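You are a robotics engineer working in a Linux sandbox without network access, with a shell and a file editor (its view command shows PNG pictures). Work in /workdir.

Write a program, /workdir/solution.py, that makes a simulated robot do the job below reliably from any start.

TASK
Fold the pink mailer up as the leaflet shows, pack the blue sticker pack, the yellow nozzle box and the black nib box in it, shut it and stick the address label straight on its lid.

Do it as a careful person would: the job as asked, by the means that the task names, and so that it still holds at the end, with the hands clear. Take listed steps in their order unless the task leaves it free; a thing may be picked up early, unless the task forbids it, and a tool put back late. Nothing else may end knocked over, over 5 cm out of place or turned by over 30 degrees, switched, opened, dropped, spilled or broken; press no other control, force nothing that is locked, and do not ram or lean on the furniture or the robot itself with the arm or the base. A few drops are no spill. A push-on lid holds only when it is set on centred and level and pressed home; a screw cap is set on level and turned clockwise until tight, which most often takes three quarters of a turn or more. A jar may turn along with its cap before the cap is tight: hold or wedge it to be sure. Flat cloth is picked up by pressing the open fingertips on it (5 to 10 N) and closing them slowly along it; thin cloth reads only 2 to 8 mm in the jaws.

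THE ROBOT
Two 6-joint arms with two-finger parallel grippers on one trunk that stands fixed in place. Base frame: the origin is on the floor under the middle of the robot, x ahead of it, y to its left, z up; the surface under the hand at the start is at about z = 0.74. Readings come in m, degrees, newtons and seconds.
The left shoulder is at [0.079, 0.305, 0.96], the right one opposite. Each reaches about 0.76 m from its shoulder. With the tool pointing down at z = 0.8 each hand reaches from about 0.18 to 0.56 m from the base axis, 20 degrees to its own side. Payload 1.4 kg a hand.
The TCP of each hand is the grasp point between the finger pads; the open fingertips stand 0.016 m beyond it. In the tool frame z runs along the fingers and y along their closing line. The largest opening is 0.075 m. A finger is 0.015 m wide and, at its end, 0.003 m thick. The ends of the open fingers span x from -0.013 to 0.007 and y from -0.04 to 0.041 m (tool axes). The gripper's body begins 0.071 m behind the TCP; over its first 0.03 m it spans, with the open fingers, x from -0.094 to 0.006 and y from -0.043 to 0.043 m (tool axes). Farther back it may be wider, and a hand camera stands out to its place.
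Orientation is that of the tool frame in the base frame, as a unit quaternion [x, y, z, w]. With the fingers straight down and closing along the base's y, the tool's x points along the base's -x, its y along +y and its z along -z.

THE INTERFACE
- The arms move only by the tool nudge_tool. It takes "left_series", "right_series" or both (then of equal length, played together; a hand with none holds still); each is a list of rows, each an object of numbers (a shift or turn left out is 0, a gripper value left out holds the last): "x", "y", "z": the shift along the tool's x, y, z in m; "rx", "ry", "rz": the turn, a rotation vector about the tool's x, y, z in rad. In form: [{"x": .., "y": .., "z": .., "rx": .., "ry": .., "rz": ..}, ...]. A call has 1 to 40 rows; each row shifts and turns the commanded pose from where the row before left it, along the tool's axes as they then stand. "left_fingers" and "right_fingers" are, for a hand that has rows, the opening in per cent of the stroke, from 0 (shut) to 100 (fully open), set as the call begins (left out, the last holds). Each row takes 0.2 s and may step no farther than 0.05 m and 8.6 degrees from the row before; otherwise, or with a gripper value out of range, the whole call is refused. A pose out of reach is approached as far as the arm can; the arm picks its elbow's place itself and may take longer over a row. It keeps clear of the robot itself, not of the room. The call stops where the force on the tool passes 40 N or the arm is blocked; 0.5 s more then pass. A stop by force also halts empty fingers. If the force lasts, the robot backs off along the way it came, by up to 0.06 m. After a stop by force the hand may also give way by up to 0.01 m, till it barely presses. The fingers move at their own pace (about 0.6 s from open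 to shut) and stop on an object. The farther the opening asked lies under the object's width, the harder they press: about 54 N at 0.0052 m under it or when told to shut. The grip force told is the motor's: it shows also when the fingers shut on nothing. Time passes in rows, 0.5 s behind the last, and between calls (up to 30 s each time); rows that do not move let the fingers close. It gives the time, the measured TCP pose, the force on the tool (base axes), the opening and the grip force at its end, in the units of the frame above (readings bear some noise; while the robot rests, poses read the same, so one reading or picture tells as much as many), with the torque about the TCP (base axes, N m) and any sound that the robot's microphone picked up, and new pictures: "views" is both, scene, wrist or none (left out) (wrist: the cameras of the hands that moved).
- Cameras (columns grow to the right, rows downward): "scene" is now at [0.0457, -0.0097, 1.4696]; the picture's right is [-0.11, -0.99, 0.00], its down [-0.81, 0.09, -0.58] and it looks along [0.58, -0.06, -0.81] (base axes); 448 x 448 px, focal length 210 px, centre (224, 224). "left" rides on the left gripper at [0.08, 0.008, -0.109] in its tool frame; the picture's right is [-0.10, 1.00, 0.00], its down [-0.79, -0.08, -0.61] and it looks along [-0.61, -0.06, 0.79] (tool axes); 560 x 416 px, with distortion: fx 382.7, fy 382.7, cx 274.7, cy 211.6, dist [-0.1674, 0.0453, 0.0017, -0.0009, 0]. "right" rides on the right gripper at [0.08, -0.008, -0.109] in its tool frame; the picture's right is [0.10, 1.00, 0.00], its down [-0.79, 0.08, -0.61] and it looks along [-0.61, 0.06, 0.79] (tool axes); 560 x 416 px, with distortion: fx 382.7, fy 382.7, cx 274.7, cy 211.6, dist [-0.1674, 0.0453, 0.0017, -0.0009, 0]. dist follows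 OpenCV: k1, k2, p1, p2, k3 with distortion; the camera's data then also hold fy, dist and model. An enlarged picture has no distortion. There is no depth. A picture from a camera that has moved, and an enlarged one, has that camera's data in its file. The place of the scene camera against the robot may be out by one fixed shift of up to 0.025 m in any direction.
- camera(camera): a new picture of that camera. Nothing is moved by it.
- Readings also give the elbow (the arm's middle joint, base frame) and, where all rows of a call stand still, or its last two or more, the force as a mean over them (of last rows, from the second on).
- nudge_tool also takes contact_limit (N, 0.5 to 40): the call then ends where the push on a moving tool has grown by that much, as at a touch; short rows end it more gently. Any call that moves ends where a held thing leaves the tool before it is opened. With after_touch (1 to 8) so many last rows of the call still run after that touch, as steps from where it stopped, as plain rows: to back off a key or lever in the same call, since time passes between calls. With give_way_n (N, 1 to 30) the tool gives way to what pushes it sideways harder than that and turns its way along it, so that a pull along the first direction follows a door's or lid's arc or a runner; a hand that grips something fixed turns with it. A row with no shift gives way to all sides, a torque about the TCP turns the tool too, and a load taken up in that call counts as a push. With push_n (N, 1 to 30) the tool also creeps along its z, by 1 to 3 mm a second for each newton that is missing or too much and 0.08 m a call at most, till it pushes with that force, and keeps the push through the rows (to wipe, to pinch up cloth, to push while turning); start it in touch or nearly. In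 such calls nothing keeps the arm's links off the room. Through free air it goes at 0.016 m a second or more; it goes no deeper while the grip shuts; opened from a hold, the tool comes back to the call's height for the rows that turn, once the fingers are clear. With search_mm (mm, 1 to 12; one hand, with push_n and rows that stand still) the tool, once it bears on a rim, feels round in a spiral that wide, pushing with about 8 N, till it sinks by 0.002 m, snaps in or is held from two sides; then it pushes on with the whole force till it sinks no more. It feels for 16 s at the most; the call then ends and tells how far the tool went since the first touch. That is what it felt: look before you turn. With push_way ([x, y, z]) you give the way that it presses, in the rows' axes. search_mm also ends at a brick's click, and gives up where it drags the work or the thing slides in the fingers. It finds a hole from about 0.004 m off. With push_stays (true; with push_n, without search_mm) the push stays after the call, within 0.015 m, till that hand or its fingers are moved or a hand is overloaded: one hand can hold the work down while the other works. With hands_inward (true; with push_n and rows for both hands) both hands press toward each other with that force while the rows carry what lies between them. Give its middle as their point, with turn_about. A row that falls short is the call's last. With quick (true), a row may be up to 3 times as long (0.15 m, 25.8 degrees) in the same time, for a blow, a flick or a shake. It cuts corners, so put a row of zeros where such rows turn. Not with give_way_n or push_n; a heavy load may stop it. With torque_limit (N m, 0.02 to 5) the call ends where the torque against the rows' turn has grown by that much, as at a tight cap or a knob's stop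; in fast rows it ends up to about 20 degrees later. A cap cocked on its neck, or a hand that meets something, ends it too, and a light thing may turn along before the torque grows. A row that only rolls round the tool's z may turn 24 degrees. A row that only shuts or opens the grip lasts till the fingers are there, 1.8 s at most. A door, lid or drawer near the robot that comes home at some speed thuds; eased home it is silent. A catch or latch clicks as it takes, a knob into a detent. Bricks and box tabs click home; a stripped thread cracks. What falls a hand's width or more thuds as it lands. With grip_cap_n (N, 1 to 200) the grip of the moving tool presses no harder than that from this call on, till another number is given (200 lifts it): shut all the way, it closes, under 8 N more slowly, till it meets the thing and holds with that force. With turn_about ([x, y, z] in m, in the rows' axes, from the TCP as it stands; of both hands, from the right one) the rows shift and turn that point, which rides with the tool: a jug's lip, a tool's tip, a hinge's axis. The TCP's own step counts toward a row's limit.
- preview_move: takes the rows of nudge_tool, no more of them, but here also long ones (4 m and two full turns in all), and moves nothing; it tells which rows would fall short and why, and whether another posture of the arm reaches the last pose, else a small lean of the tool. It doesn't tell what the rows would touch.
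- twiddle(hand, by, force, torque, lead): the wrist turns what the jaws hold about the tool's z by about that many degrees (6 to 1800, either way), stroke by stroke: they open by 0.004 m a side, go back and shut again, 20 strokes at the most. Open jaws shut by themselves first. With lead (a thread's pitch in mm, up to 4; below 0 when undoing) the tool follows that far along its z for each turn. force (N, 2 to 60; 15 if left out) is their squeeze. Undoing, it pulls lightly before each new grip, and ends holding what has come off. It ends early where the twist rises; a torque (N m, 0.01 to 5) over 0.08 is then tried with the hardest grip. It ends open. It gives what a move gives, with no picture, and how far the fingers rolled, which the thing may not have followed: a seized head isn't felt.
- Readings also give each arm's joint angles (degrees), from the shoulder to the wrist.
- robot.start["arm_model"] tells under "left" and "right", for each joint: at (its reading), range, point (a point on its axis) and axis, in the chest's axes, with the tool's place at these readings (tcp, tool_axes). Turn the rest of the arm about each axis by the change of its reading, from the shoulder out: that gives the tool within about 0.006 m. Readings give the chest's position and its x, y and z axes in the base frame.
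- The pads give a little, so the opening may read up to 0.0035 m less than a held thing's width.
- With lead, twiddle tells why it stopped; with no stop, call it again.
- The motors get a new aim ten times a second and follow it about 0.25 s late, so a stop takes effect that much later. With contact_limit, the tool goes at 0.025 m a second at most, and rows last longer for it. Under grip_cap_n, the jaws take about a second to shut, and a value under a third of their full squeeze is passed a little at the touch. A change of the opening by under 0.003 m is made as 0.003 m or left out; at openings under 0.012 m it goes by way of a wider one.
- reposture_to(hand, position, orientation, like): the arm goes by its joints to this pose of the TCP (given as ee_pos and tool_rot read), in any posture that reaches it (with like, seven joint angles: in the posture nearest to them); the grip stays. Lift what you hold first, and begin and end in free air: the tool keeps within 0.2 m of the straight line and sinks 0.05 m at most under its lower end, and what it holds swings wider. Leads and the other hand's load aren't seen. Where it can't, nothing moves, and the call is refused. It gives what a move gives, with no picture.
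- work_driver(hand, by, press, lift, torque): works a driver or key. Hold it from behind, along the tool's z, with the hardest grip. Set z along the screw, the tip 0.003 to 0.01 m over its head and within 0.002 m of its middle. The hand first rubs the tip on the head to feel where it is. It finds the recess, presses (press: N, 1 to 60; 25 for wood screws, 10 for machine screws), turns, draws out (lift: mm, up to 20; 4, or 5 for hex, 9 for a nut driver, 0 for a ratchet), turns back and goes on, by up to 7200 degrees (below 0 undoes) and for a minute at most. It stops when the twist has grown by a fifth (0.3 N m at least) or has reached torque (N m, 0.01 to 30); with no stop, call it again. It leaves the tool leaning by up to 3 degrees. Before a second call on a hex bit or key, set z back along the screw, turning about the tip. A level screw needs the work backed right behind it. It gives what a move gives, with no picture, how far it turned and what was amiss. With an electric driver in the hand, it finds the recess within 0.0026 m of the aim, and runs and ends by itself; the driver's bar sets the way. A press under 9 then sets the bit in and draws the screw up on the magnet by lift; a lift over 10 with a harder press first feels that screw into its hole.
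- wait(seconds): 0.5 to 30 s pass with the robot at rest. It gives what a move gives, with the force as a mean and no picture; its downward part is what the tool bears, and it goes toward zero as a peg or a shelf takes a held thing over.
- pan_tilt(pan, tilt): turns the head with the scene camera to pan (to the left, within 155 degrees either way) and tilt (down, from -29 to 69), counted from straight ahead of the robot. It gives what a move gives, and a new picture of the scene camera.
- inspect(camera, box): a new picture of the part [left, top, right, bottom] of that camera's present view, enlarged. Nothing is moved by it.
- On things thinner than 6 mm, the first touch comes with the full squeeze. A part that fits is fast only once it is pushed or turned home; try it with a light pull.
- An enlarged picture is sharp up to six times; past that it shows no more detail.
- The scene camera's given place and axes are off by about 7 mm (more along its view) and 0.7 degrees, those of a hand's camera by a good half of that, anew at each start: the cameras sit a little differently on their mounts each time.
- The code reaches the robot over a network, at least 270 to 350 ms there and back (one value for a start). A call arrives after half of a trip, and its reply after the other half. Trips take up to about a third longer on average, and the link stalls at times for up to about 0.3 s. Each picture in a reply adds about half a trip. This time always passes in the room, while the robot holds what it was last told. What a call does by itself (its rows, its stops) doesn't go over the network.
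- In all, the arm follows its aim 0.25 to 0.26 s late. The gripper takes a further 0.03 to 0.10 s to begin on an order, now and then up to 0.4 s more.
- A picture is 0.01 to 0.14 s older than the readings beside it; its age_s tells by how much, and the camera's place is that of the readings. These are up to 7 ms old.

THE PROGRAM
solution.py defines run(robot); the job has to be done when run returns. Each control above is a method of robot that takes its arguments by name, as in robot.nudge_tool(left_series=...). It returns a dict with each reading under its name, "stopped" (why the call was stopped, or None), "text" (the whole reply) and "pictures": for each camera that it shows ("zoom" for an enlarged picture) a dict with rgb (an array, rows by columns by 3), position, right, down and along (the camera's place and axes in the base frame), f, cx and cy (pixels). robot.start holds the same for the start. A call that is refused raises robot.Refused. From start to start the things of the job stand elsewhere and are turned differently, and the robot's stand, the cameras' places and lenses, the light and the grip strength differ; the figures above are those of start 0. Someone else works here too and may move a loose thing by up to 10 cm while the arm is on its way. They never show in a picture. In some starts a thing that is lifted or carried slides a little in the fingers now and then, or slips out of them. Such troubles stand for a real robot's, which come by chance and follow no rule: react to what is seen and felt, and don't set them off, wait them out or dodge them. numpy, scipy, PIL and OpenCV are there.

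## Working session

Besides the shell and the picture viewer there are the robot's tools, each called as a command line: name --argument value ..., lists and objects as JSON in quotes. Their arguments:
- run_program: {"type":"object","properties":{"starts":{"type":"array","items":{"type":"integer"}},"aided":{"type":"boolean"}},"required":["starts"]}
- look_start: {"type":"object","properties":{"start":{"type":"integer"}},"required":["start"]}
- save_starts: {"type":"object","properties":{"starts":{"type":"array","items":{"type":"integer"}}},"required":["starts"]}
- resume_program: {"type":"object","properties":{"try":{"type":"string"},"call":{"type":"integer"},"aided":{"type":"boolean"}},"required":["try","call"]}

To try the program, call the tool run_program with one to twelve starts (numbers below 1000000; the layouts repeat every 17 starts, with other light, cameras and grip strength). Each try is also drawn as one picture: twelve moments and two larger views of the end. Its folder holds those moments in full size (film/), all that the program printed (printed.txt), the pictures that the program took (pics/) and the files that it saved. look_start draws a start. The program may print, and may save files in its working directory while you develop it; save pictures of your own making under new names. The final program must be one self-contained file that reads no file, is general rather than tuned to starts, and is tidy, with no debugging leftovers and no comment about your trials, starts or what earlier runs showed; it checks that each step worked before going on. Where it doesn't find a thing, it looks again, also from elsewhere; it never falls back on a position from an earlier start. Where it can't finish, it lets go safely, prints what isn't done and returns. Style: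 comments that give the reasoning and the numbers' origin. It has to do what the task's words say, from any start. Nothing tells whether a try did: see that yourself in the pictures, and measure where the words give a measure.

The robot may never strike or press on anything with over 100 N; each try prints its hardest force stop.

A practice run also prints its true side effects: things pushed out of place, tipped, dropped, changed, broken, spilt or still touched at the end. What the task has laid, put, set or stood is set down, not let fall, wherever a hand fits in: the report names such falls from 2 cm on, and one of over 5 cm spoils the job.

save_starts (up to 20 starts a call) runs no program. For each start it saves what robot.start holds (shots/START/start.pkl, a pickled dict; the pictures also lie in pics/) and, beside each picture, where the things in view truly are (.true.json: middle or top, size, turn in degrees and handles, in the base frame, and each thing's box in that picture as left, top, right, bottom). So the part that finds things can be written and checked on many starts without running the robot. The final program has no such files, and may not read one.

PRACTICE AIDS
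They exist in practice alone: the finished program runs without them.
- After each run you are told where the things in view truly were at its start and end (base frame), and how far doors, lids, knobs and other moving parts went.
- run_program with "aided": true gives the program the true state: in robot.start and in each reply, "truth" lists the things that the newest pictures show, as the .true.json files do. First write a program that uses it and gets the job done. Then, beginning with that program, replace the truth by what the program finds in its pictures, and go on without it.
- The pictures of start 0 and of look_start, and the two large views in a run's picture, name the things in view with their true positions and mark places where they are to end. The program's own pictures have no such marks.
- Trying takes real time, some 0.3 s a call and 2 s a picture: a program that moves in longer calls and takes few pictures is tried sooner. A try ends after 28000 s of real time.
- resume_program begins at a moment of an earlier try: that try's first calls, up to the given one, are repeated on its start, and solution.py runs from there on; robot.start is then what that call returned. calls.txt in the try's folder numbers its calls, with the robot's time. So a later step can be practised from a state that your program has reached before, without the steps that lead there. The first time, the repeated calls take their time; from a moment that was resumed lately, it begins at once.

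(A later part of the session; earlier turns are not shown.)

```bash
cd /workdir; cat src/a_motion.py src/b_mailer.py
```

```text
import numpy as np
import cv2
from scipy.ndimage import map_coordinates
from scipy.optimize import least_squares
from scipy.spatial.transform import Rotation

# All lengths are in mm, angles in degrees and forces in N. The world frame is the base frame
# lowered to the table top. The box frame has its origin under the middle of the mailer's floor,
# U to the right along the front wall, V toward the lid and Z up.
U, V, Z = np.eye(3)
ZERO = np.zeros(3)
TABLE = np.array([0.0, 0.0, 740.0])
LEFT, RIGHT = -1, 1                     # a side is the sign of its U coordinate
NAME = {LEFT: "left", RIGHT: "right"}
TIP = np.array([0.0, 0.0, 16.0])        # the fingertips in the tool frame
OPEN = 75.0


class Failed(Exception):
    """A step did not work and cannot be mended."""


def vec(*values):
    return np.array(values, float)


def sin(angle):
    return np.sin(np.radians(angle))


def cos(angle):
    return np.cos(np.radians(angle))


def wrap(angle, period=360.0):
    return (angle + period / 2) % period - period / 2


def cross(a, b):
    """The cross product along the last axis, several times quicker than numpy's for small arrays."""
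    return a[..., [1, 2, 0]] * b[..., [2, 0, 1]] - a[..., [2, 0, 1]] * b[..., [1, 2, 0]]


def spin(rotvec):
    """The matrix of a rotation vector in radians."""
    return cv2.Rodrigues(np.asarray(rotvec, float))[0]


def turn(axis, angle):
    return spin(np.radians(angle) * np.asarray(axis, float) / np.linalg.norm(axis))


def unspin(matrix):
    return Rotation.from_matrix(matrix).as_rotvec()


def tool(camera, *leans):
    """Fingers down with the hand camera toward `camera`; each (way, angle) tips the wrist that way."""
    rot = np.column_stack([camera, cross(-Z, camera), -Z])
    for way, angle in leans:
        rot = turn(cross(Z, way), angle) @ rot
    return rot


def finger(rot, way, gap):
    """The inner edge, in the tool frame, of the tip of the finger that lies toward `way`."""
    return TIP + np.sign(rot[:, 1] @ way) * gap / 2 * V


class Frame:
    """A place and a turn on the table. Yaw 0 is square to the robot, with V pointing ahead."""

    def __init__(self, x, y, yaw):
        self.origin, self.yaw = vec(x, y, 0), yaw
        self.rot = turn(Z, yaw - 90)

    def world(self, points):
        return np.asarray(points) @ self.rot.T + self.origin

    def local(self, points):
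        return (np.asarray(points) - self.origin) @ self.rot

    def pose(self, place, rot, force=ZERO, point=TIP):
        return Pose(self.world(place), self.rot @ rot, self.rot @ force, point)


class Pose:
    """The tool's `point` at `place`, turned by `rot` and pushing with `force`, in the world frame."""

    def __init__(self, place, rot, force=ZERO, point=TIP):
        self.place, self.rot, self.force, self.point = place, rot, force, point

    def at(self, point):
        return self.place + self.rot @ (point - self.point)

    def moved(self, shift=ZERO, force=ZERO):
        return Pose(self.place + shift, self.rot, force, self.point)

    def toward(self, other, share):
        start = self.at(other.point)
        return Pose(start + share * (other.place - start),
                    spin(share * unspin(other.rot @ self.rot.T)) @ self.rot,
                    self.force + share * (other.force - self.force), other.point)


class Arm:
    """One arm: its kinematics, how it truly stands against its readings, and its last command."""

    JOINTS = [0, 1, 3, 4, 5, 6]         # the third of the seven listed joints is fixed
    # N mm per radian, measured by pressing on the table. Commanding the deflection that a force
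    # causes lets a soft arm push with a known force and keep its fingertip in place.
    STIFFNESS = 1000 * vec(270, 430, 270, 18, 18, 11)

    def __init__(self, start, side):
        self.name = NAME[side]
        model = start["arm_model"][self.name]
        chest, axes = 1000 * np.array(start["chest position"]) - TABLE, np.array(start["chest axes"])
        self.home = np.radians(model["at"])[self.JOINTS]
        self.low, self.high = np.radians(model["range"])[self.JOINTS].T
        self.points = 1000 * np.array(model["point"])[self.JOINTS] @ axes + chest
        self.axes = np.array(model["axis"])[self.JOINTS] @ axes
        self.axes /= np.linalg.norm(self.axes, axis=1, keepdims=True)
        self.tcp = 1000 * np.array(model["tcp"]) @ axes + chest
        self.rot = spin(unspin((np.array(model["tool_axes"]) @ axes).T))
        self.offsets = np.zeros(6)      # true joint angles less the read ones
        self.shift = np.zeros(3)        # true place of the shoulder less the modelled one
        self.mount = np.zeros(6)        # the hand camera's error on its mount: shift, rotation vector
        self.longer = 0.0               # how much lower the fingertips touch than the camera showed
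        self.read(start)
        self.rebase()

    def read(self, reply):
        self.joints = np.radians(reply[self.name + "_joint angles"])[self.JOINTS]
        self.reading = (1000 * np.array(reply[self.name + "_ee_pos"]) - TABLE,
                        Rotation.from_quat(reply[self.name + "_tool_rot"]).as_matrix())
        self.gap = 1000 * reply[self.name + "_finger_gap"]
        self.force = np.array(reply[self.name + "_force"])

    def rebase(self):
        """After a stop the robot's command is the pose that it has reached."""
        self.command, self.aim, self.seed = self.reading, self.here(), self.joints + self.offsets

    def chain(self, joints):
        """The TCP, the tool's rotation, and a point and the axis of each joint."""
        rot, shift, points, axes = np.eye(3), ZERO, np.empty((6, 3)), np.empty((6, 3))
        for i in range(6):
            points[i], axes[i] = rot @ self.points[i] + shift, rot @ self.axes[i]
            step = spin(axes[i] * (joints[i] - self.home[i]))
            rot, shift = step @ rot, step @ (shift - points[i]) + points[i]
        return rot @ self.tcp + shift, rot @ self.rot, points, axes

    def true_pose(self, joints, reading):
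        """The read pose, corrected by what the joint offsets do to the model."""
        place, rot = self.chain(joints)[:2]
        true_place, true_rot = self.chain(joints + self.offsets)[:2]
        return reading[0] + true_place - place + self.shift, true_rot @ rot.T @ reading[1]

    def here(self, point=TIP):
        place, rot = self.true_pose(self.joints, self.reading)
        return Pose(place + rot @ point, rot, ZERO, point)

    def lengthen(self, error):
        self.longer, self.shift = self.longer + error, self.shift - error * Z
        self.aim = self.aim.moved(-error * Z, self.aim.force)

    def solve(self, pose, seed=None, margin=1.0):
        """True joint angles for a pose, `margin` degrees inside their limits, and the miss in mm."""
        joints = self.seed if seed is None else seed
        target, room = pose.at(ZERO) - self.shift, np.radians(margin)
        for _ in range(40):
            place, rot, points, axes = self.chain(joints)
            error = np.r_[target - place, 200 * unspin(pose.rot @ rot.T)]
            if np.linalg.norm(error) < 0.02:
                break
            jacobian = np.r_[cross(axes, place - points).T, 200 * axes.T]
            step = jacobian.T @ np.linalg.solve(jacobian @ jacobian.T + 50 * np.eye(6), error)
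            joints = np.clip(joints + step / max(1, np.abs(step).max() / 0.4),
                             self.low + self.offsets + room, self.high + self.offsets - room)
        return joints, np.linalg.norm(error)

    def order(self, pose):
        """The pose to command, in the robot's own terms, so that the tool truly gets to `pose`."""
        self.seed, self.miss = self.solve(pose)
        if self.miss > 1:               # at a joint's limit the search can stray; start it afresh
            self.seed, self.miss = min((self.seed, self.miss), self.solve(pose, self.home), key=lambda found: found[1])
        points, axes = self.chain(self.seed)[2:]
        bend = cross(axes, pose.place - self.shift - points) @ pose.force / self.STIFFNESS
        return self.chain(np.clip(self.seed - self.offsets + bend, self.low + 0.01, self.high - 0.01))[:2]


class Rig:
    """Both arms and the cameras, moved through lists of poses."""

    def __init__(self, robot):
        self.robot = robot
        self.arm = {side: Arm(robot.start, side) for side in NAME}
        self.reply = robot.start
        self.heard = ""
        self.slack = {}                 # holds that a stop has undone, to be taken up with the next move

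    def take(self, reply):
        self.reply = reply
        self.heard += reply["text"]
        for arm in self.arm.values():
            arm.read(reply)
        return reply

    def rows(self, ways, step):
        """Commands for each hand along its way; the hands reach their n-th poses together."""
        commands = {side: [self.arm[side].command] for side in ways}
        for i in range(max(map(len, ways.values()))):
            legs = {side: (self.arm[side].aim, way[min(i, len(way) - 1)]) for side, way in ways.items()}
            count = 1
            for a, b in legs.values():
                length = max(np.linalg.norm(b.at(p) - a.at(p)) for p in (ZERO, b.point))
                angle = np.degrees(np.linalg.norm(unspin(b.rot @ a.rot.T)))
                # Forces are ramped by 5 N a row, so that the arm does not ring.
                count = max(count, length / step, angle / 7.5, np.linalg.norm(b.force - a.force) / 5)
            count = int(np.ceil(count - 1e-6))
            for k in range(1, count + 1):
                for side, (a, b) in legs.items():
                    commands[side].append(self.arm[side].order(a.toward(b, k / count)))
                    self.arm[side].aim = b
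        rows = {side: [] for side in ways}
        for k in range(len(commands[side]) - 1):
            legs = {side: (*c[k], c[k + 1][0] - c[k][0], unspin(c[k][1].T @ c[k + 1][1]))
                    for side, c in commands.items()}
            # A row may step 50 mm and 8.6 degrees (0.15 rad) at most.
            parts = int(max(max(np.linalg.norm(d) / 49, np.linalg.norm(w) / 0.147)
                            for _, _, d, w in legs.values())) + 1
            for side, (_, rot, shift, twist) in legs.items():
                for j in range(parts):
                    local = (rot @ spin(twist * j / parts)).T @ shift / 1000
                    rows[side].append(np.r_[local, twist] / parts)
        return rows

    def go(self, ways, step=45.0, gaps=None, hold=0, views=None, **options):
        """Move along `ways` (side: a pose or a list of them) at `step` mm a row, then rest `hold` rows.

        `gaps` (side: opening) are set as the move begins. Returns whether the move ran to its end.
        """
        moving = list(ways)
        ways = {side: way if isinstance(way, list) else [way] for side, way in {**self.slack, **ways}.items()}
        self.slack = {}
        rows = {side: r + [np.zeros(6)] * hold for side, r in self.rows(ways, step).items()}
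        total = len(next(iter(rows.values())))
        for first in range(0, total, 40):
            call = dict(options, views=views) if views and first + 40 >= total else dict(options)
            for side, series in rows.items():
                arm, series = self.arm[side], series[first:first + 40]
                call[arm.name + "_series"] = [dict(zip(("x", "y", "z", "rx", "ry", "rz"), map(float, row)))
                                              for row in series]
                if gaps and side in gaps:
                    call[arm.name + "_fingers"] = float(np.clip(100 * gaps[side] / OPEN, 0, 100))
                for row in series:
                    place, rot = arm.command
                    arm.command = place + rot @ (1000 * row[:3]), rot @ spin(row[3:])
            reply = self.take(self.robot.nudge_tool(**call))
            short = [side for side in NAME if reply["stopped"] or NAME[side] + " hand out of reach" in reply["text"]]
            for side in short:
                if side not in moving and self.arm[side].aim.force.any():
                    self.slack[side] = self.arm[side].aim
                self.arm[side].rebase()
            if short:
                return False
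        return True

    def move(self, side, way, step=45.0, gap=None, **options):
        return self.go({side: way}, step, None if gap is None else {side: gap}, **options)

    def grip(self, side, gap, hold=3, **options):
        """Set the opening without moving. Returns the opening reached."""
        self.move(side, self.arm[side].aim, gap=gap, hold=hold, **options)
        return self.arm[side].gap


# The blank's die line, measured in pictures: for each panel its parent, its crease (a point and the
# way in which the panel runs out from it) and its outline. Side panels are given for the right side.
CARD = 3.0
MIDDLE_PANELS = {
    "floor": (None, None, None, [(-103, -64), (103, -64), (103, 64), (-103, 64)]),
    "front": ("floor", (0, -64), (0, -1), [(-100, -135), (100, -135), (100, -64), (-100, -64)]),
    "back": ("floor", (0, 64), (0, 1), [(-100, 64), (100, 64), (100, 135), (-100, 135)]),
    "lid": ("back", (0, 135), (0, 1), [(-92.5, 135), (92.5, 135), (92.5, 260), (-92.5, 260)]),
    "tuck": ("lid", (0, 260), (0, 1), [(-87.7, 260), (87.7, 260), (87.7, 305.5), (82, 319.6), (67.7, 325.5),
                                       (-67.7, 325.5), (-82, 319.6), (-87.7, 305.5)]),
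}
SIDE_PANELS = {
    "front ear": ("front", (100, 0), (1, 0), [(100, -134), (135, -131), (159.5, -117), (159.5, -66), (100, -66)]),
    "back ear": ("back", (100, 0), (1, 0), [(100, 66), (159.5, 66), (159.5, 117), (135, 131), (100, 134)]),
    "outer": ("floor", (103, 0), (1, 0), [(103, -65), (174.3, -65), (174.3, 65), (103, 65)]),
    "top": ("outer", (174.3, 0), (1, 0), [(174.3, -61), (181, -61), (181, 61), (174.3, 61)]),
    "inner": ("top", (181, 0), (1, 0), [(181, -61), (249.4, -58), (249.4, 58), (181, 61)]),
    "wing": ("lid", (92.5, 0), (1, 0), [(92.5, 136), (112, 141), (130, 154), (144, 171), (154.5, 190),
                                        (154.5, 232), (92.5, 253)]),
}


def panel_table():
    """Panels by name, or by (name, side): parent, crease point, crease axis, outline."""
    table = {}
    for side, panels in ((None, MIDDLE_PANELS), (LEFT, SIDE_PANELS), (RIGHT, SIDE_PANELS)):
        mirror = vec(side or 1, 1, 1)
        for name, (parent, point, way, outline) in panels.items():
            corners = np.column_stack([outline, np.zeros(len(outline))]) * mirror
            crease = (vec(*point, CARD / 2) * mirror, cross(vec(*way, 0) * mirror, Z)) if parent else (None, None)
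            table[(name, side) if side else name] = ((parent, side) if parent in SIDE_PANELS else parent,
                                                     *crease, corners[::side or 1])
    return table


PANELS = panel_table()


def fold(angles):
    """Rotation and shift of each panel in the box frame when the creases stand at `angles`."""
    placed = {"floor": (np.eye(3), ZERO)}
    for key, (parent, point, axis, _) in PANELS.items():
        if parent:
            rot, shift = placed[parent]
            bend = turn(axis, angles.get(key, 0.0))
            placed[key] = rot @ bend, shift + rot @ (point - bend @ point)
    return placed


def slabs(angles):
    """The corners of each panel's two faces in the box frame."""
    return {key: np.r_[PANELS[key][3], PANELS[key][3] + CARD * Z] @ rot.T + shift
            for key, (rot, shift) in fold(angles).items()}
```

```bash
cd /workdir; cat src/c_eyes.py src/d_hands.py src/e_seeing.py
```

```text
# Pinkness is about 0.2 on the card, 0 on anything grey and -0.09 on the green table.
PINK, GREEN = 0.08, -0.03


class View:
    """A picture and the camera that took it. `rot` holds the picture's right, down and along."""

    def __init__(self, picture):
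        self.lens = [picture["f"], picture.get("fy", picture["f"])], [picture["cx"] - 0.5, picture["cy"] - 0.5]
        self.dist = picture.get("dist", np.zeros(5))
        self.place = 1000 * np.array(picture["position"]) - TABLE
        self.rot = spin(unspin(np.column_stack([picture[key] for key in ("right", "down", "along")])))
        self.rgb = cv2.GaussianBlur(picture["rgb"].astype(np.float32), (0, 0), 0.8)
        self.light = self.rgb.sum(2) + 30
        # The cameras squeeze highlights, which bleaches sunlit card; the logarithm undoes that.
        red, green, blue = -np.log(1 - self.rgb.transpose(2, 0, 1) / 262)
        self.pink = (red + blue - 2 * green) / (red + green + blue + 0.2)

    def shift_by(self, motion, pivot):
        """Correct the camera's place by a shift and a rotation vector about `pivot`."""
        rot = spin(motion[3:])
        self.place, self.rot = pivot + rot @ (self.place - pivot) + motion[:3], rot @ self.rot

    def project(self, points):
        """Pixels of world points, and whether they lie in the picture."""
        seen = (points - self.place) @ self.rot
        depth = np.maximum(seen[..., 2], 1.0)
        x, y = seen[..., 0] / depth, seen[..., 1] / depth
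        k1, k2, p1, p2 = self.dist[:4]
        square = np.minimum(x * x + y * y, 2.0)
        radial = 1 + k1 * square + k2 * square * square
        pixels = np.stack([x * radial + 2 * p1 * x * y + p2 * (square + 2 * x * x),
                           y * radial + 2 * p2 * x * y + p1 * (square + 2 * y * y)], -1) * self.lens[0] + self.lens[1]
        return pixels, (depth > 20) & (pixels > 4).all(-1) & (pixels < np.array(self.light.shape[::-1]) - 5).all(-1)

    @staticmethod
    def sample(image, pixels):
        return map_coordinates(image, [pixels[..., 1], pixels[..., 0]], order=1, mode="nearest")

    def plan(self, image, height, corner, size, scale):
        """`image` drawn on the level plane at `height`; rows run along x, columns along y, from `corner`."""
        x, y = np.meshgrid(*(c + np.arange(0, s, scale) for c, s in zip(corner, size)), indexing="ij")
        pixels, seen = self.project(np.stack([x, y, np.full(x.shape, height)], -1))
        pixels = np.where(seen[..., None], pixels, -9).astype(np.float32)
        return cv2.remap(image, pixels, None, cv2.INTER_LINEAR)


def edge_table(step=5.0):
    """Points along each panel's outline: panel, place, outward normal and the crease it lies on."""
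    table = []
    for key, (_, _, _, outline) in PANELS.items():
        creases = {k: p[1:3] for k, p in PANELS.items() if p[0] and key in (k, p[0])}
        for a, b in zip(outline, np.roll(outline, -1, 0)):
            length = np.linalg.norm(b - a)
            on = [k for k, (point, axis) in creases.items()
                  if max(np.linalg.norm(cross(p - point, axis)) for p in (a, b)) < 2]
            for t in np.arange(step / 2, length - 2, step):
                point = a + (b - a) * t / length
                if not (key == "front" and abs(point[0]) < 13):     # the thumb notch
                    table.append((key, point, cross((b - a) / length, Z), on[0] if on else None))
    return table


EDGES = edge_table()


def lineage(key):
    """The creases between the floor and a panel."""
    return [key] + lineage(PANELS[key][0]) if PANELS[key][0] else []


class Mailer:
    """The mailer as it stands: its frame and the angles of its creases."""

    def __init__(self, box, angles):
        self.box, self.angles = box, dict(angles)
        self.placed = {key: (box.rot @ rot, box.world(shift)) for key, (rot, shift) in fold(angles).items()}

    def hits(self, eye, points):
        """For the ray from `eye` through each point: how far away it first meets the card, in mm."""
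        rays = (points - eye) / np.linalg.norm(points - eye, axis=-1, keepdims=True)
        nearest = np.full(len(points), np.inf)
        for key, (rot, shift) in self.placed.items():
            start, ways, outline = (eye - shift) @ rot, rays @ rot, PANELS[key][3]
            reach = (CARD * (start[2] > 0) - start[2]) / np.where(abs(ways[:, 2]) < 1e-6, 1e-6, ways[:, 2])
            spots = start + reach[:, None] * ways
            inside = (cross(np.roll(outline, -1, 0) - outline, spots[:, None] - outline)[..., 2] >= 0).all(1)
            nearest = np.where(inside & (reach > 0), np.minimum(nearest, reach), nearest)
        return nearest

    def edges(self, view):
        """The edges that `view` sees: panels, places, pixels, outward normals, whether card lies behind."""
        keys, points, outward = [], [], []
        for key, point, normal, crease in EDGES:
            if crease is None or abs(self.angles.get(crease, 0)) > 30:
                rot, shift = self.placed[key]
                facing = (view.place - shift) @ rot[:, 2] > 0
                keys.append(key)
                points.append(rot @ (point + CARD * facing * Z) + shift)
                outward.append((rot @ normal, rot @ cross(Z, normal)))
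        points, outward = np.array(points), np.array(outward)
        pixels, seen = view.project(points)
        across, along = (view.project(points + outward[:, i])[0] - pixels for i in (0, 1))
        normals = along[:, ::-1] * [1, -1] / (np.linalg.norm(along, axis=1, keepdims=True) + 1e-9)
        slant = (across * normals).sum(1)
        normals *= np.sign(slant)[:, None]
        distance = np.linalg.norm(points - view.place, axis=1)
        # A panel seen nearly edge-on shows its cut edge instead of a face.
        seen &= abs(slant) > 0.2 * view.lens[0][0] / distance
        seen &= self.hits(view.place, points - 2 * outward[:, 0]) > distance - 8
        backed = np.isfinite(self.hits(view.place, points + 6 * outward[:, 0]))
        return [k for k, s in zip(keys, seen) if s], points[seen], pixels[seen], normals[seen], backed[seen]


def edge_offsets(view, pixels, normals, backed, reach):
    """How many pixels outside the expected edge the card ends, and where such an edge was found."""
    steps = np.arange(-reach - 5, reach + 5.1, 0.5)
    line = pixels[:, None] + normals[:, None] * steps[:, None]
    pink, light, red = (view.sample(image, line) for image in (view.pink, view.light, view.rgb[..., 0]))

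    def at(profile, shift):
        return profile[:, 10 + 2 * shift:len(steps) - 10 + 2 * shift]
    drop = (at(red, -1) - at(red, 1)) / (at(red, -3) + 20)
    # The hands are grey and dark: their outline in front of the card is no edge of the card.
    open_table = (at(pink, 5) < GREEN) | ((at(pink, 5) < PINK / 2) & (at(light, 5) > 0.6 * at(light, -3)))
    strength = (at(pink, -3) > PINK) * np.where(backed[:, None], abs(drop) * (at(pink, 3) > PINK), drop * open_table)
    best = (strength * (1 - 0.5 * abs(at(steps[None], 0)) / reach)).argmax(1).clip(1, strength.shape[1] - 2)
    before, peak, after = (strength[np.arange(len(best)), best + i] for i in (-1, 0, 1))
    fine = (0.25 * (after - before) / np.maximum(2 * peak - before - after, 1e-3)).clip(-0.5, 0.5)
    return steps[best + 10] + fine, peak > 0.05


def fit_mailer(mailer, views, slack, box_slack=0.0, creases=None, reach=(8, 5, 3, 2, 2), backed_too=True):
    """Fit the mailer's edges to those in `views`, searching `reach` mm to either side in each round.

    The slacks say how far the cameras (mm, rad), the box (mm) and the `creases` (degrees) may be off.
    Returns the fitted mailer, the last round's information matrix and the share of edges found.
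    """
    creases = creases or {}
    names = list(creases)
    prior = np.r_[box_slack, box_slack, box_slack / 150, np.radians(list(creases.values())),
                  np.tile(np.repeat(slack, 3), len(views))] + 1e-6
    total, first = np.zeros(len(prior)), 3 + len(names)
    for radius in reach:
        rows, offsets, owners, expected = [], [], [], []
        for i, view in enumerate(views):
            keys, points, pixels, normals, backed = mailer.edges(view)
            if not keys:
                continue
            grad = np.column_stack([((view.project(points + e)[0] - pixels) * normals).sum(1) for e in np.eye(3)])
            scale = np.linalg.norm(grad, axis=1)
            offset, found = edge_offsets(view, pixels, normals, backed, max(3.0, round(radius * np.median(scale))))
            found &= backed_too | ~backed
            row = np.zeros((len(keys), len(prior)))
            row[:, :2], row[:, 2] = grad[:, :2], cross(points - mailer.box.origin, grad)[:, 2]
            for j, name in enumerate(names):
                rot, shift = mailer.placed[name]
                moves = [name in lineage(key) for key in keys]
                row[:, 3 + j] = moves * (cross(points - rot @ PANELS[name][1] - shift, grad) @ rot @ PANELS[name][2])
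            row[:, first + 6 * i:first + 6 * i + 6] = -np.c_[grad, cross(points - view.place, grad)]
            rows.append((row / scale[:, None])[found])
            offsets.append((offset / scale)[found])
            owners += [key for key, f in zip(keys, found) if f]
            expected += keys
        if len(owners) < 12:
            return mailer, np.diag(prior ** -2), {}
        rows, offsets, step = np.concatenate(rows), np.concatenate(offsets), np.zeros(len(prior))
        # Cauchy weights, tightened step by step; neighbouring points share their error of about 1 mm.
        for width in np.geomspace(radius, max(0.5, radius / 5), 6):
            weights = 1 / (1 + ((offsets - rows @ step) / width) ** 2) / max(1.0, width) ** 2
            information = rows.T @ (weights[:, None] * rows) + np.diag(prior ** -2)
            step = np.linalg.solve(information, rows.T @ (weights * offsets) - total / prior ** 2)
        total += step
        turned = {name: mailer.angles.get(name, 0) + np.degrees(s) for name, s in zip(names, step[3:])}
        mailer = Mailer(Frame(*(mailer.box.origin[:2] + step[:2]), mailer.box.yaw + np.degrees(step[2])),
                        {**mailer.angles, **turned})
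        for view, motion in zip(views, step[first:].reshape(-1, 6)):
            view.shift_by(motion, view.place)
    fitting = [key for key, close in zip(owners, abs(offsets - rows @ step) < 1.5) if close]
    return mailer, information, {key: (fitting.count(key), expected.count(key)) for key in set(expected)}


def match_outline(mailer, views, shift, swing):
    """Slide (by up to `shift` mm) and turn the mailer till pink lies inside its outline and none outside."""
    spread = max(4.0, shift / 5)
    grid = np.stack(np.meshgrid(*[np.arange(-shift, shift + 1, spread)] * 2, [0.0]), -1).reshape(-1, 1, 3)
    turns = np.arange(-swing, swing + 0.1, min(swing, spread / 2.5))
    scores = np.zeros((len(turns), len(grid)))
    for view in views:
        _, points, _, normals, backed = mailer.edges(view)
        points, normals = points[~backed][::2] - mailer.box.origin, normals[~backed][::2]
        if len(points):
            margin = spread * view.lens[0][0] / np.linalg.norm(mailer.box.origin - view.place)
            colour = cv2.GaussianBlur(1.0 * (view.pink > PINK) - (view.pink < GREEN), (0, 0), margin / 2)
            for i, angle in enumerate(turns):
                pixels, seen = view.project(points @ turn(Z, angle).T + mailer.box.origin + grid)
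                inner, outer = (view.sample(colour, pixels + s * margin * normals) for s in (-1, 1))
                scores[i] += ((inner.clip(0) * (-outer).clip(0)) * seen).sum(1)
    i, j = np.unravel_index(scores.argmax(), scores.shape)
    return Mailer(Frame(*(mailer.box.origin + grid[j, 0])[:2], mailer.box.yaw + turns[i]), mailer.angles)


def find_blank(view):
    """The flat blank anywhere on the table, by laying its shape over a plan of the pink areas."""
    scale, corner = 5, (-150, -800)
    pink = view.plan(1.0 * (view.pink > PINK) - (view.pink < GREEN), CARD, corner, (1300, 1600), scale)
    best = (0.0, None)
    for yaw in range(-180, 180, 4):
        shape = np.zeros((141, 141), np.float32)
        for _, _, _, outline in PANELS.values():
            cv2.fillConvexPoly(shape, np.rint(Frame(0, 0, yaw).world(outline)[:, 1::-1] / scale + 70).astype(int), 1)
        shape = 2 * shape - cv2.dilate(shape, np.ones((9, 9)))
        score, (column, row) = cv2.minMaxLoc(cv2.matchTemplate(pink.astype(np.float32), shape, cv2.TM_CCORR))[1::2]
        if score > best[0]:
            best = score, Frame(corner[0] + scale * (row + 70), corner[1] + scale * (column + 70), yaw)
    # In full view the blank and the table around it score about 6000.
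    return best[1] if best[0] > 2000 else None


class HandView(View):
    """A hand camera's picture, placed by the arm's calibration instead of its bare readings."""

    def __init__(self, picture, arm):
        super().__init__(picture)
        self.arm, self.joints, self.reading, self.gap = arm, arm.joints, arm.reading, arm.gap
        self.on_tool = (self.place - arm.reading[0]) @ arm.reading[1], arm.reading[1].T @ self.rot
        self.seat()

    def seat(self):
        self.tool = place, rot = self.arm.true_pose(self.joints, self.reading)
        self.place = place + rot @ (self.on_tool[0] + self.arm.mount[:3]) + self.arm.longer * Z
        self.rot = rot @ spin(self.arm.mount[3:]) @ self.on_tool[1]

    def tips(self):
        """The pixels at which the front corners of the two fingertips should be."""
        corners = [TIP + vec(6, side * (self.gap / 2 + 1.5), 0) for side in NAME]
        return self.project(corners @ self.tool[1].T + self.tool[0])[0]


def seen_tips(views):
    """The apexes of the dark fingers in a hand's pictures; they stay put while the background changes."""
    light = np.percentile([view.light for view in views], 75, axis=0).astype(np.float32)
    found = []
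    for left, top in (views[0].tips() - [26, 24]).astype(int):
        window = cv2.resize(light[top:top + 64, left:left + 52], None, fx=4, fy=4, interpolation=cv2.INTER_CUBIC)
        dark = window < (np.percentile(window, 8) + np.median(window[:40])) / 2
        _, labels, stats, _ = cv2.connectedComponentsWithStats(dark.astype(np.uint8))
        label = 1 + stats[1:, 4].argmax()
        row = stats[label, 1]
        columns = np.nonzero(labels[min(row + 10, 255)] == label)[0]
        # 2.5 px under its apex a finger is 9 px wide; any other shape is something else.
        good = 28 <= len(columns) <= 44
        found.append((left + columns.mean() / 4 - 0.4, top + row / 4 - 0.5) if good else (np.nan, np.nan))
    return np.array(found)


def calibrate(arms, views, box):
    """Fit the arms' errors and the blank's frame to pictures of the flat blank and of the fingertips.

    Returns the frame and by how many mm each picture disagrees with the fitted model.
    """
    # The spreads of joint offsets, shoulder place and camera mount, and of the blank's first estimate.
    prior = np.r_[np.tile(np.r_[np.radians([1.5] * 3 + [3] * 3), [6.0] * 3, [3.0] * 3, [0.008] * 3], 2), 20, 20, 3]
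    tips = {arm: seen_tips([view for view in views if view.arm is arm]) for arm in arms}
    firsts = {view.arm: view for view in views}

    def apply(values):
        for arm, own in zip(arms, values[:30].reshape(2, 15)):
            arm.offsets, arm.shift, arm.mount = own[:6], own[6:9], own[9:]
        for view in views:
            view.seat()
        return Frame(*(box.origin[:2] + values[-3:-1]), box.yaw + values[-1])

    def errors(values):
        frame = apply(values)
        return [np.r_[frame.world(place) - view.place, unspin(frame.rot @ rot @ view.rot.T)]
                for view, place, rot, _ in measured]

    def residuals(values):
        poses = [whiten @ error for error, (*_, whiten) in zip(errors(values), measured)]
        fingers = [2 * np.nan_to_num(firsts[arm].tips() - tips[arm]).ravel() for arm in arms]
        return np.concatenate([*poses, *fingers, values / prior])

    values = np.zeros(len(prior))
    for first_round in (True, False, False):
        blank, measured = Mailer(apply(values), {}), []
        for view in views:
            start = match_outline(blank, [view], 55, 8) if first_round else blank
            slack, reach = ((15, 0.06), (14, 10, 6, 3, 2, 2)) if first_round else ((5, 0.02), (6, 4, 2, 2))
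            _, information, share = fit_mailer(start, [view], slack, reach=reach, backed_too=False)
            if sum(found for found, _ in share.values()) >= 40:
                # Edges are found to 0.3 mm, and the arm's model holds to about 0.7 mm and 0.15 degrees.
                spread = 0.1 * np.linalg.inv(information)[3:, 3:] + np.diag([0.7] * 3 + [0.0025] * 3) ** 2
                measured.append((view, start.box.local(view.place), start.box.rot.T @ view.rot,
                                 np.linalg.inv(np.linalg.cholesky(spread))))
        values = least_squares(residuals, values, x_scale=prior, loss="soft_l1" if first_round else "cauchy",
                               f_scale=3.0, max_nfev=12).x
    return apply(values), [(view, np.linalg.norm(error[:3])) for error, (view, *_) in zip(errors(values), measured)]


def choose_place(view, box):
    """The table's front edge, and the frame in which the blank and the hands have most room to work."""
    scale, corner = 3, vec(140, -650)
    pink, light = (view.plan(image, 0, corner, (750, 1300), scale) for image in (view.pink, view.light))
    free = cv2.morphologyEx(((pink < GREEN) | (pink > PINK)).astype(np.uint8), cv2.MORPH_OPEN, np.ones((5, 5)))
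    edge = corner[0] + scale * np.median(free[:, 80:-80].argmax(0))
    for _, _, _, outline in PANELS.values():
        cv2.fillConvexPoly(free, np.rint((box.world(outline)[:, 1::-1] - corner[::-1]) / scale).astype(int), 1)
    free[:int((edge - corner[0]) / scale) + 2] = 1
    taken = cv2.morphologyEx(1 - free, cv2.MORPH_OPEN, np.ones((7, 7)))
    # The dark feeder stands 75 mm high and is in the hands' way; the board of goods is low.
    tall = cv2.morphologyEx(taken * (light < 0.6 * np.median(light[pink < GREEN])), cv2.MORPH_OPEN, np.ones((13, 13)))
    rooms = [scale * (cv2.distanceTransform(1 - mask, cv2.DIST_L2, 3) - cv2.distanceTransform(mask, cv2.DIST_L2, 3))
             for mask in (taken, tall)]
    outline = np.array([point for _, point, _, crease in EDGES if crease is None][::4])
    hands = np.array([(s * u, v, 0) for s in NAME for u, v in ((290, -10), (295, 40), (295, 90), (215, 130), (215, 180))])
    tips = vec([-268, 0, 0], [268, 0, 0])
    # The hand that lifts the front wall has to stay 212 mm out, clear of the robot's mounting plate.
    # It needs table to stand on in front of the wall, or else the wall must overhang the table.
    depths = [x for x in range(366, 500, 4) if x - 135 > edge + 18 or edge - 42 < x - 135 < edge - 16]

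    def cost(frame):
        total = 0.1 * (frame.origin[0] - 350) + (frame.origin[1] / 50) ** 2 + (frame.yaw / 3) ** 2
        for points, room, wanted in ((outline, rooms[0], 15), (tips, rooms[0], 25), (hands, rooms[1], 30)):
            gaps = map_coordinates(room, ((frame.world(points)[:, :2] - corner) / scale).T, order=1, mode="nearest")
            total += (np.maximum(0, wanted - gaps).max() / 3) ** 2
        return total
    return edge, min((Frame(x, y, yaw) for x in depths for y in range(-170, 131, 6) for yaw in (-8, -4, 0, 4, 8)), key=cost)


class Hands:
    """Moves that all steps share. Places are in the box frame."""

    def at(self, place, rot, force=ZERO, point=TIP):
        return self.box.pose(vec(*place), rot, force, point)

    def felt(self, side):
        """Where the point that the hand was last aimed by has got to."""
        arm = self.rig.arm[side]
        return self.box.local(arm.here(arm.aim.point).place)

    def way_to(self, side, pose, height):
        """Straight up to `height`, across and down to `pose`."""
        now = self.rig.arm[side].aim
        rise = [p.moved(max(0.0, height - p.at(TIP)[2]) * Z) for p in (now, pose)]
        return rise + [pose]

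    def hop(self, poses, height, gaps=None, **options):
        return self.rig.go({side: self.way_to(side, pose, height) for side, pose in poses.items()},
                           gaps=gaps, **options)

    def unload(self, side):
        """End a push before the hand leaves, or its sprung-back arm would drag the card."""
        return self.rig.move(side, self.rig.arm[side].aim.moved())

    def take_stand(self, side, pose, place, rot, force, height):
        """This hand goes to `pose`; the other holds the card down at `place` with its shut fingertips."""
        work, hold = self.way_to(side, pose, height), self.way_to(-side, self.at((*place, 14), rot), height)
        # The working hand makes room before the other comes in.
        self.rig.go({side: work, -side: hold[:1] + hold}, gaps={side: WIDE, -side: 0})
        self.st('hop') #dbg
        self.press(-side, place, rot, force)

    def press(self, side, place, rot, force):
        self.rig.move(side, [self.at((*place, 8), rot), self.at((*place, CARD), rot, -5 * Z)], 6, hold=1)
        self.rig.move(side, self.at((*place, self.felt(side)[2]), rot, (4 - force) * Z))


class Seeing(Hands):
    """Finding the mailer, and keeping track of it."""

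    def hand_views(self):
        return [HandView(self.rig.reply["pictures"][arm.name], arm)
                for arm in self.rig.arm.values() if arm.name in self.rig.reply["pictures"]]

    def scene_view(self, points=None):
        """The head camera's picture, enlarged around `points`, and corrected once the camera is calibrated."""
        if points is None:
            view = View(self.rig.robot.camera(camera="scene")["pictures"]["scene"])
        else:
            pixels = self.scene.project(points)[0]
            middle, half = (pixels.min(0) + pixels.max(0)) / 2, max(38, np.ptp(pixels, axis=0).max() / 2 + 4)
            size = np.array(self.scene.light.shape[::-1] * 2)
            window = np.r_[middle - half, middle + half].clip(0, size).astype(int).tolist()
            view = View(self.rig.robot.inspect(camera="scene", box=window)["pictures"]["zoom"])
        view.shift_by(self.scene_error, view.place)
        return view

    def park(self):
        """Both hands up and out to the sides, where they hide nothing from the head camera."""
        self.rig.go({s: self.way_to(s, Pose(vec(250, -s * 440, 240), tool(-U)), 200) for s in NAME},
                    gaps={LEFT: OPEN, RIGHT: OPEN})

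    def find_mailer(self):
        self.scene_error = np.zeros(6)
        self.park()
        self.scene = self.scene_view()
        self.box = find_blank(self.scene)
        if self.box is None:
            raise Failed("the flat mailer is not to be seen")

    def calibrate_arms(self):
        """Picture the blank from postures like those of the work to come, and fit the arms' errors."""
        stand = Frame(np.clip(self.box.origin[0], 350, 400), np.clip(self.box.origin[1], -90, 90), 0)
        views = []
        for u, v, z, swing, forward, outward in ((130, 70, 170, 0, 5, 10), (110, 110, 130, 0, 35, 12), (140, -20, 125, 0, 0, 28),
                                                 (100, 20, 150, 45, 18, 18), (90, -20, 125, 90, 5, 30), (105, -40, 190, 80, 12, 12)):
            poses = {s: stand.pose(vec(s * u, v, z), tool(turn(Z, s * swing) @ -V, (-V, forward), (s * U, outward)))
                     for s in NAME}
            self.rig.go(poses, hold=2, views="wrist")
            if MOCK: self.st('view') #dbg
            if MOCK: continue #dbg
            views += self.hand_views()
        if MOCK: return #dbg
        self.box, errors = calibrate(list(self.rig.arm.values()), views, self.box)
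        print('cal', np.array([e for _, e in errors]), *[f'\n  {np.degrees(a.offsets)} {a.shift} {a.mount[:3]}' for a in self.rig.arm.values()]) #dbg
        for arm in self.rig.arm.values():
            arm.aim, arm.seed = arm.here(), arm.joints + arm.offsets
        blank = Mailer(self.box, {})
        start, place, rot = match_outline(blank, [self.scene], 50, 3), self.scene.place, self.scene.rot
        self.scene.shift_by(np.r_[self.box.origin - start.box.origin, ZERO], place)
        fit_mailer(blank, [self.scene], (15, 0.012), reach=(12, 8, 6, 6), backed_too=False)
        self.scene_error = np.r_[self.scene.place - place, unspin(self.scene.rot @ rot.T)]
```

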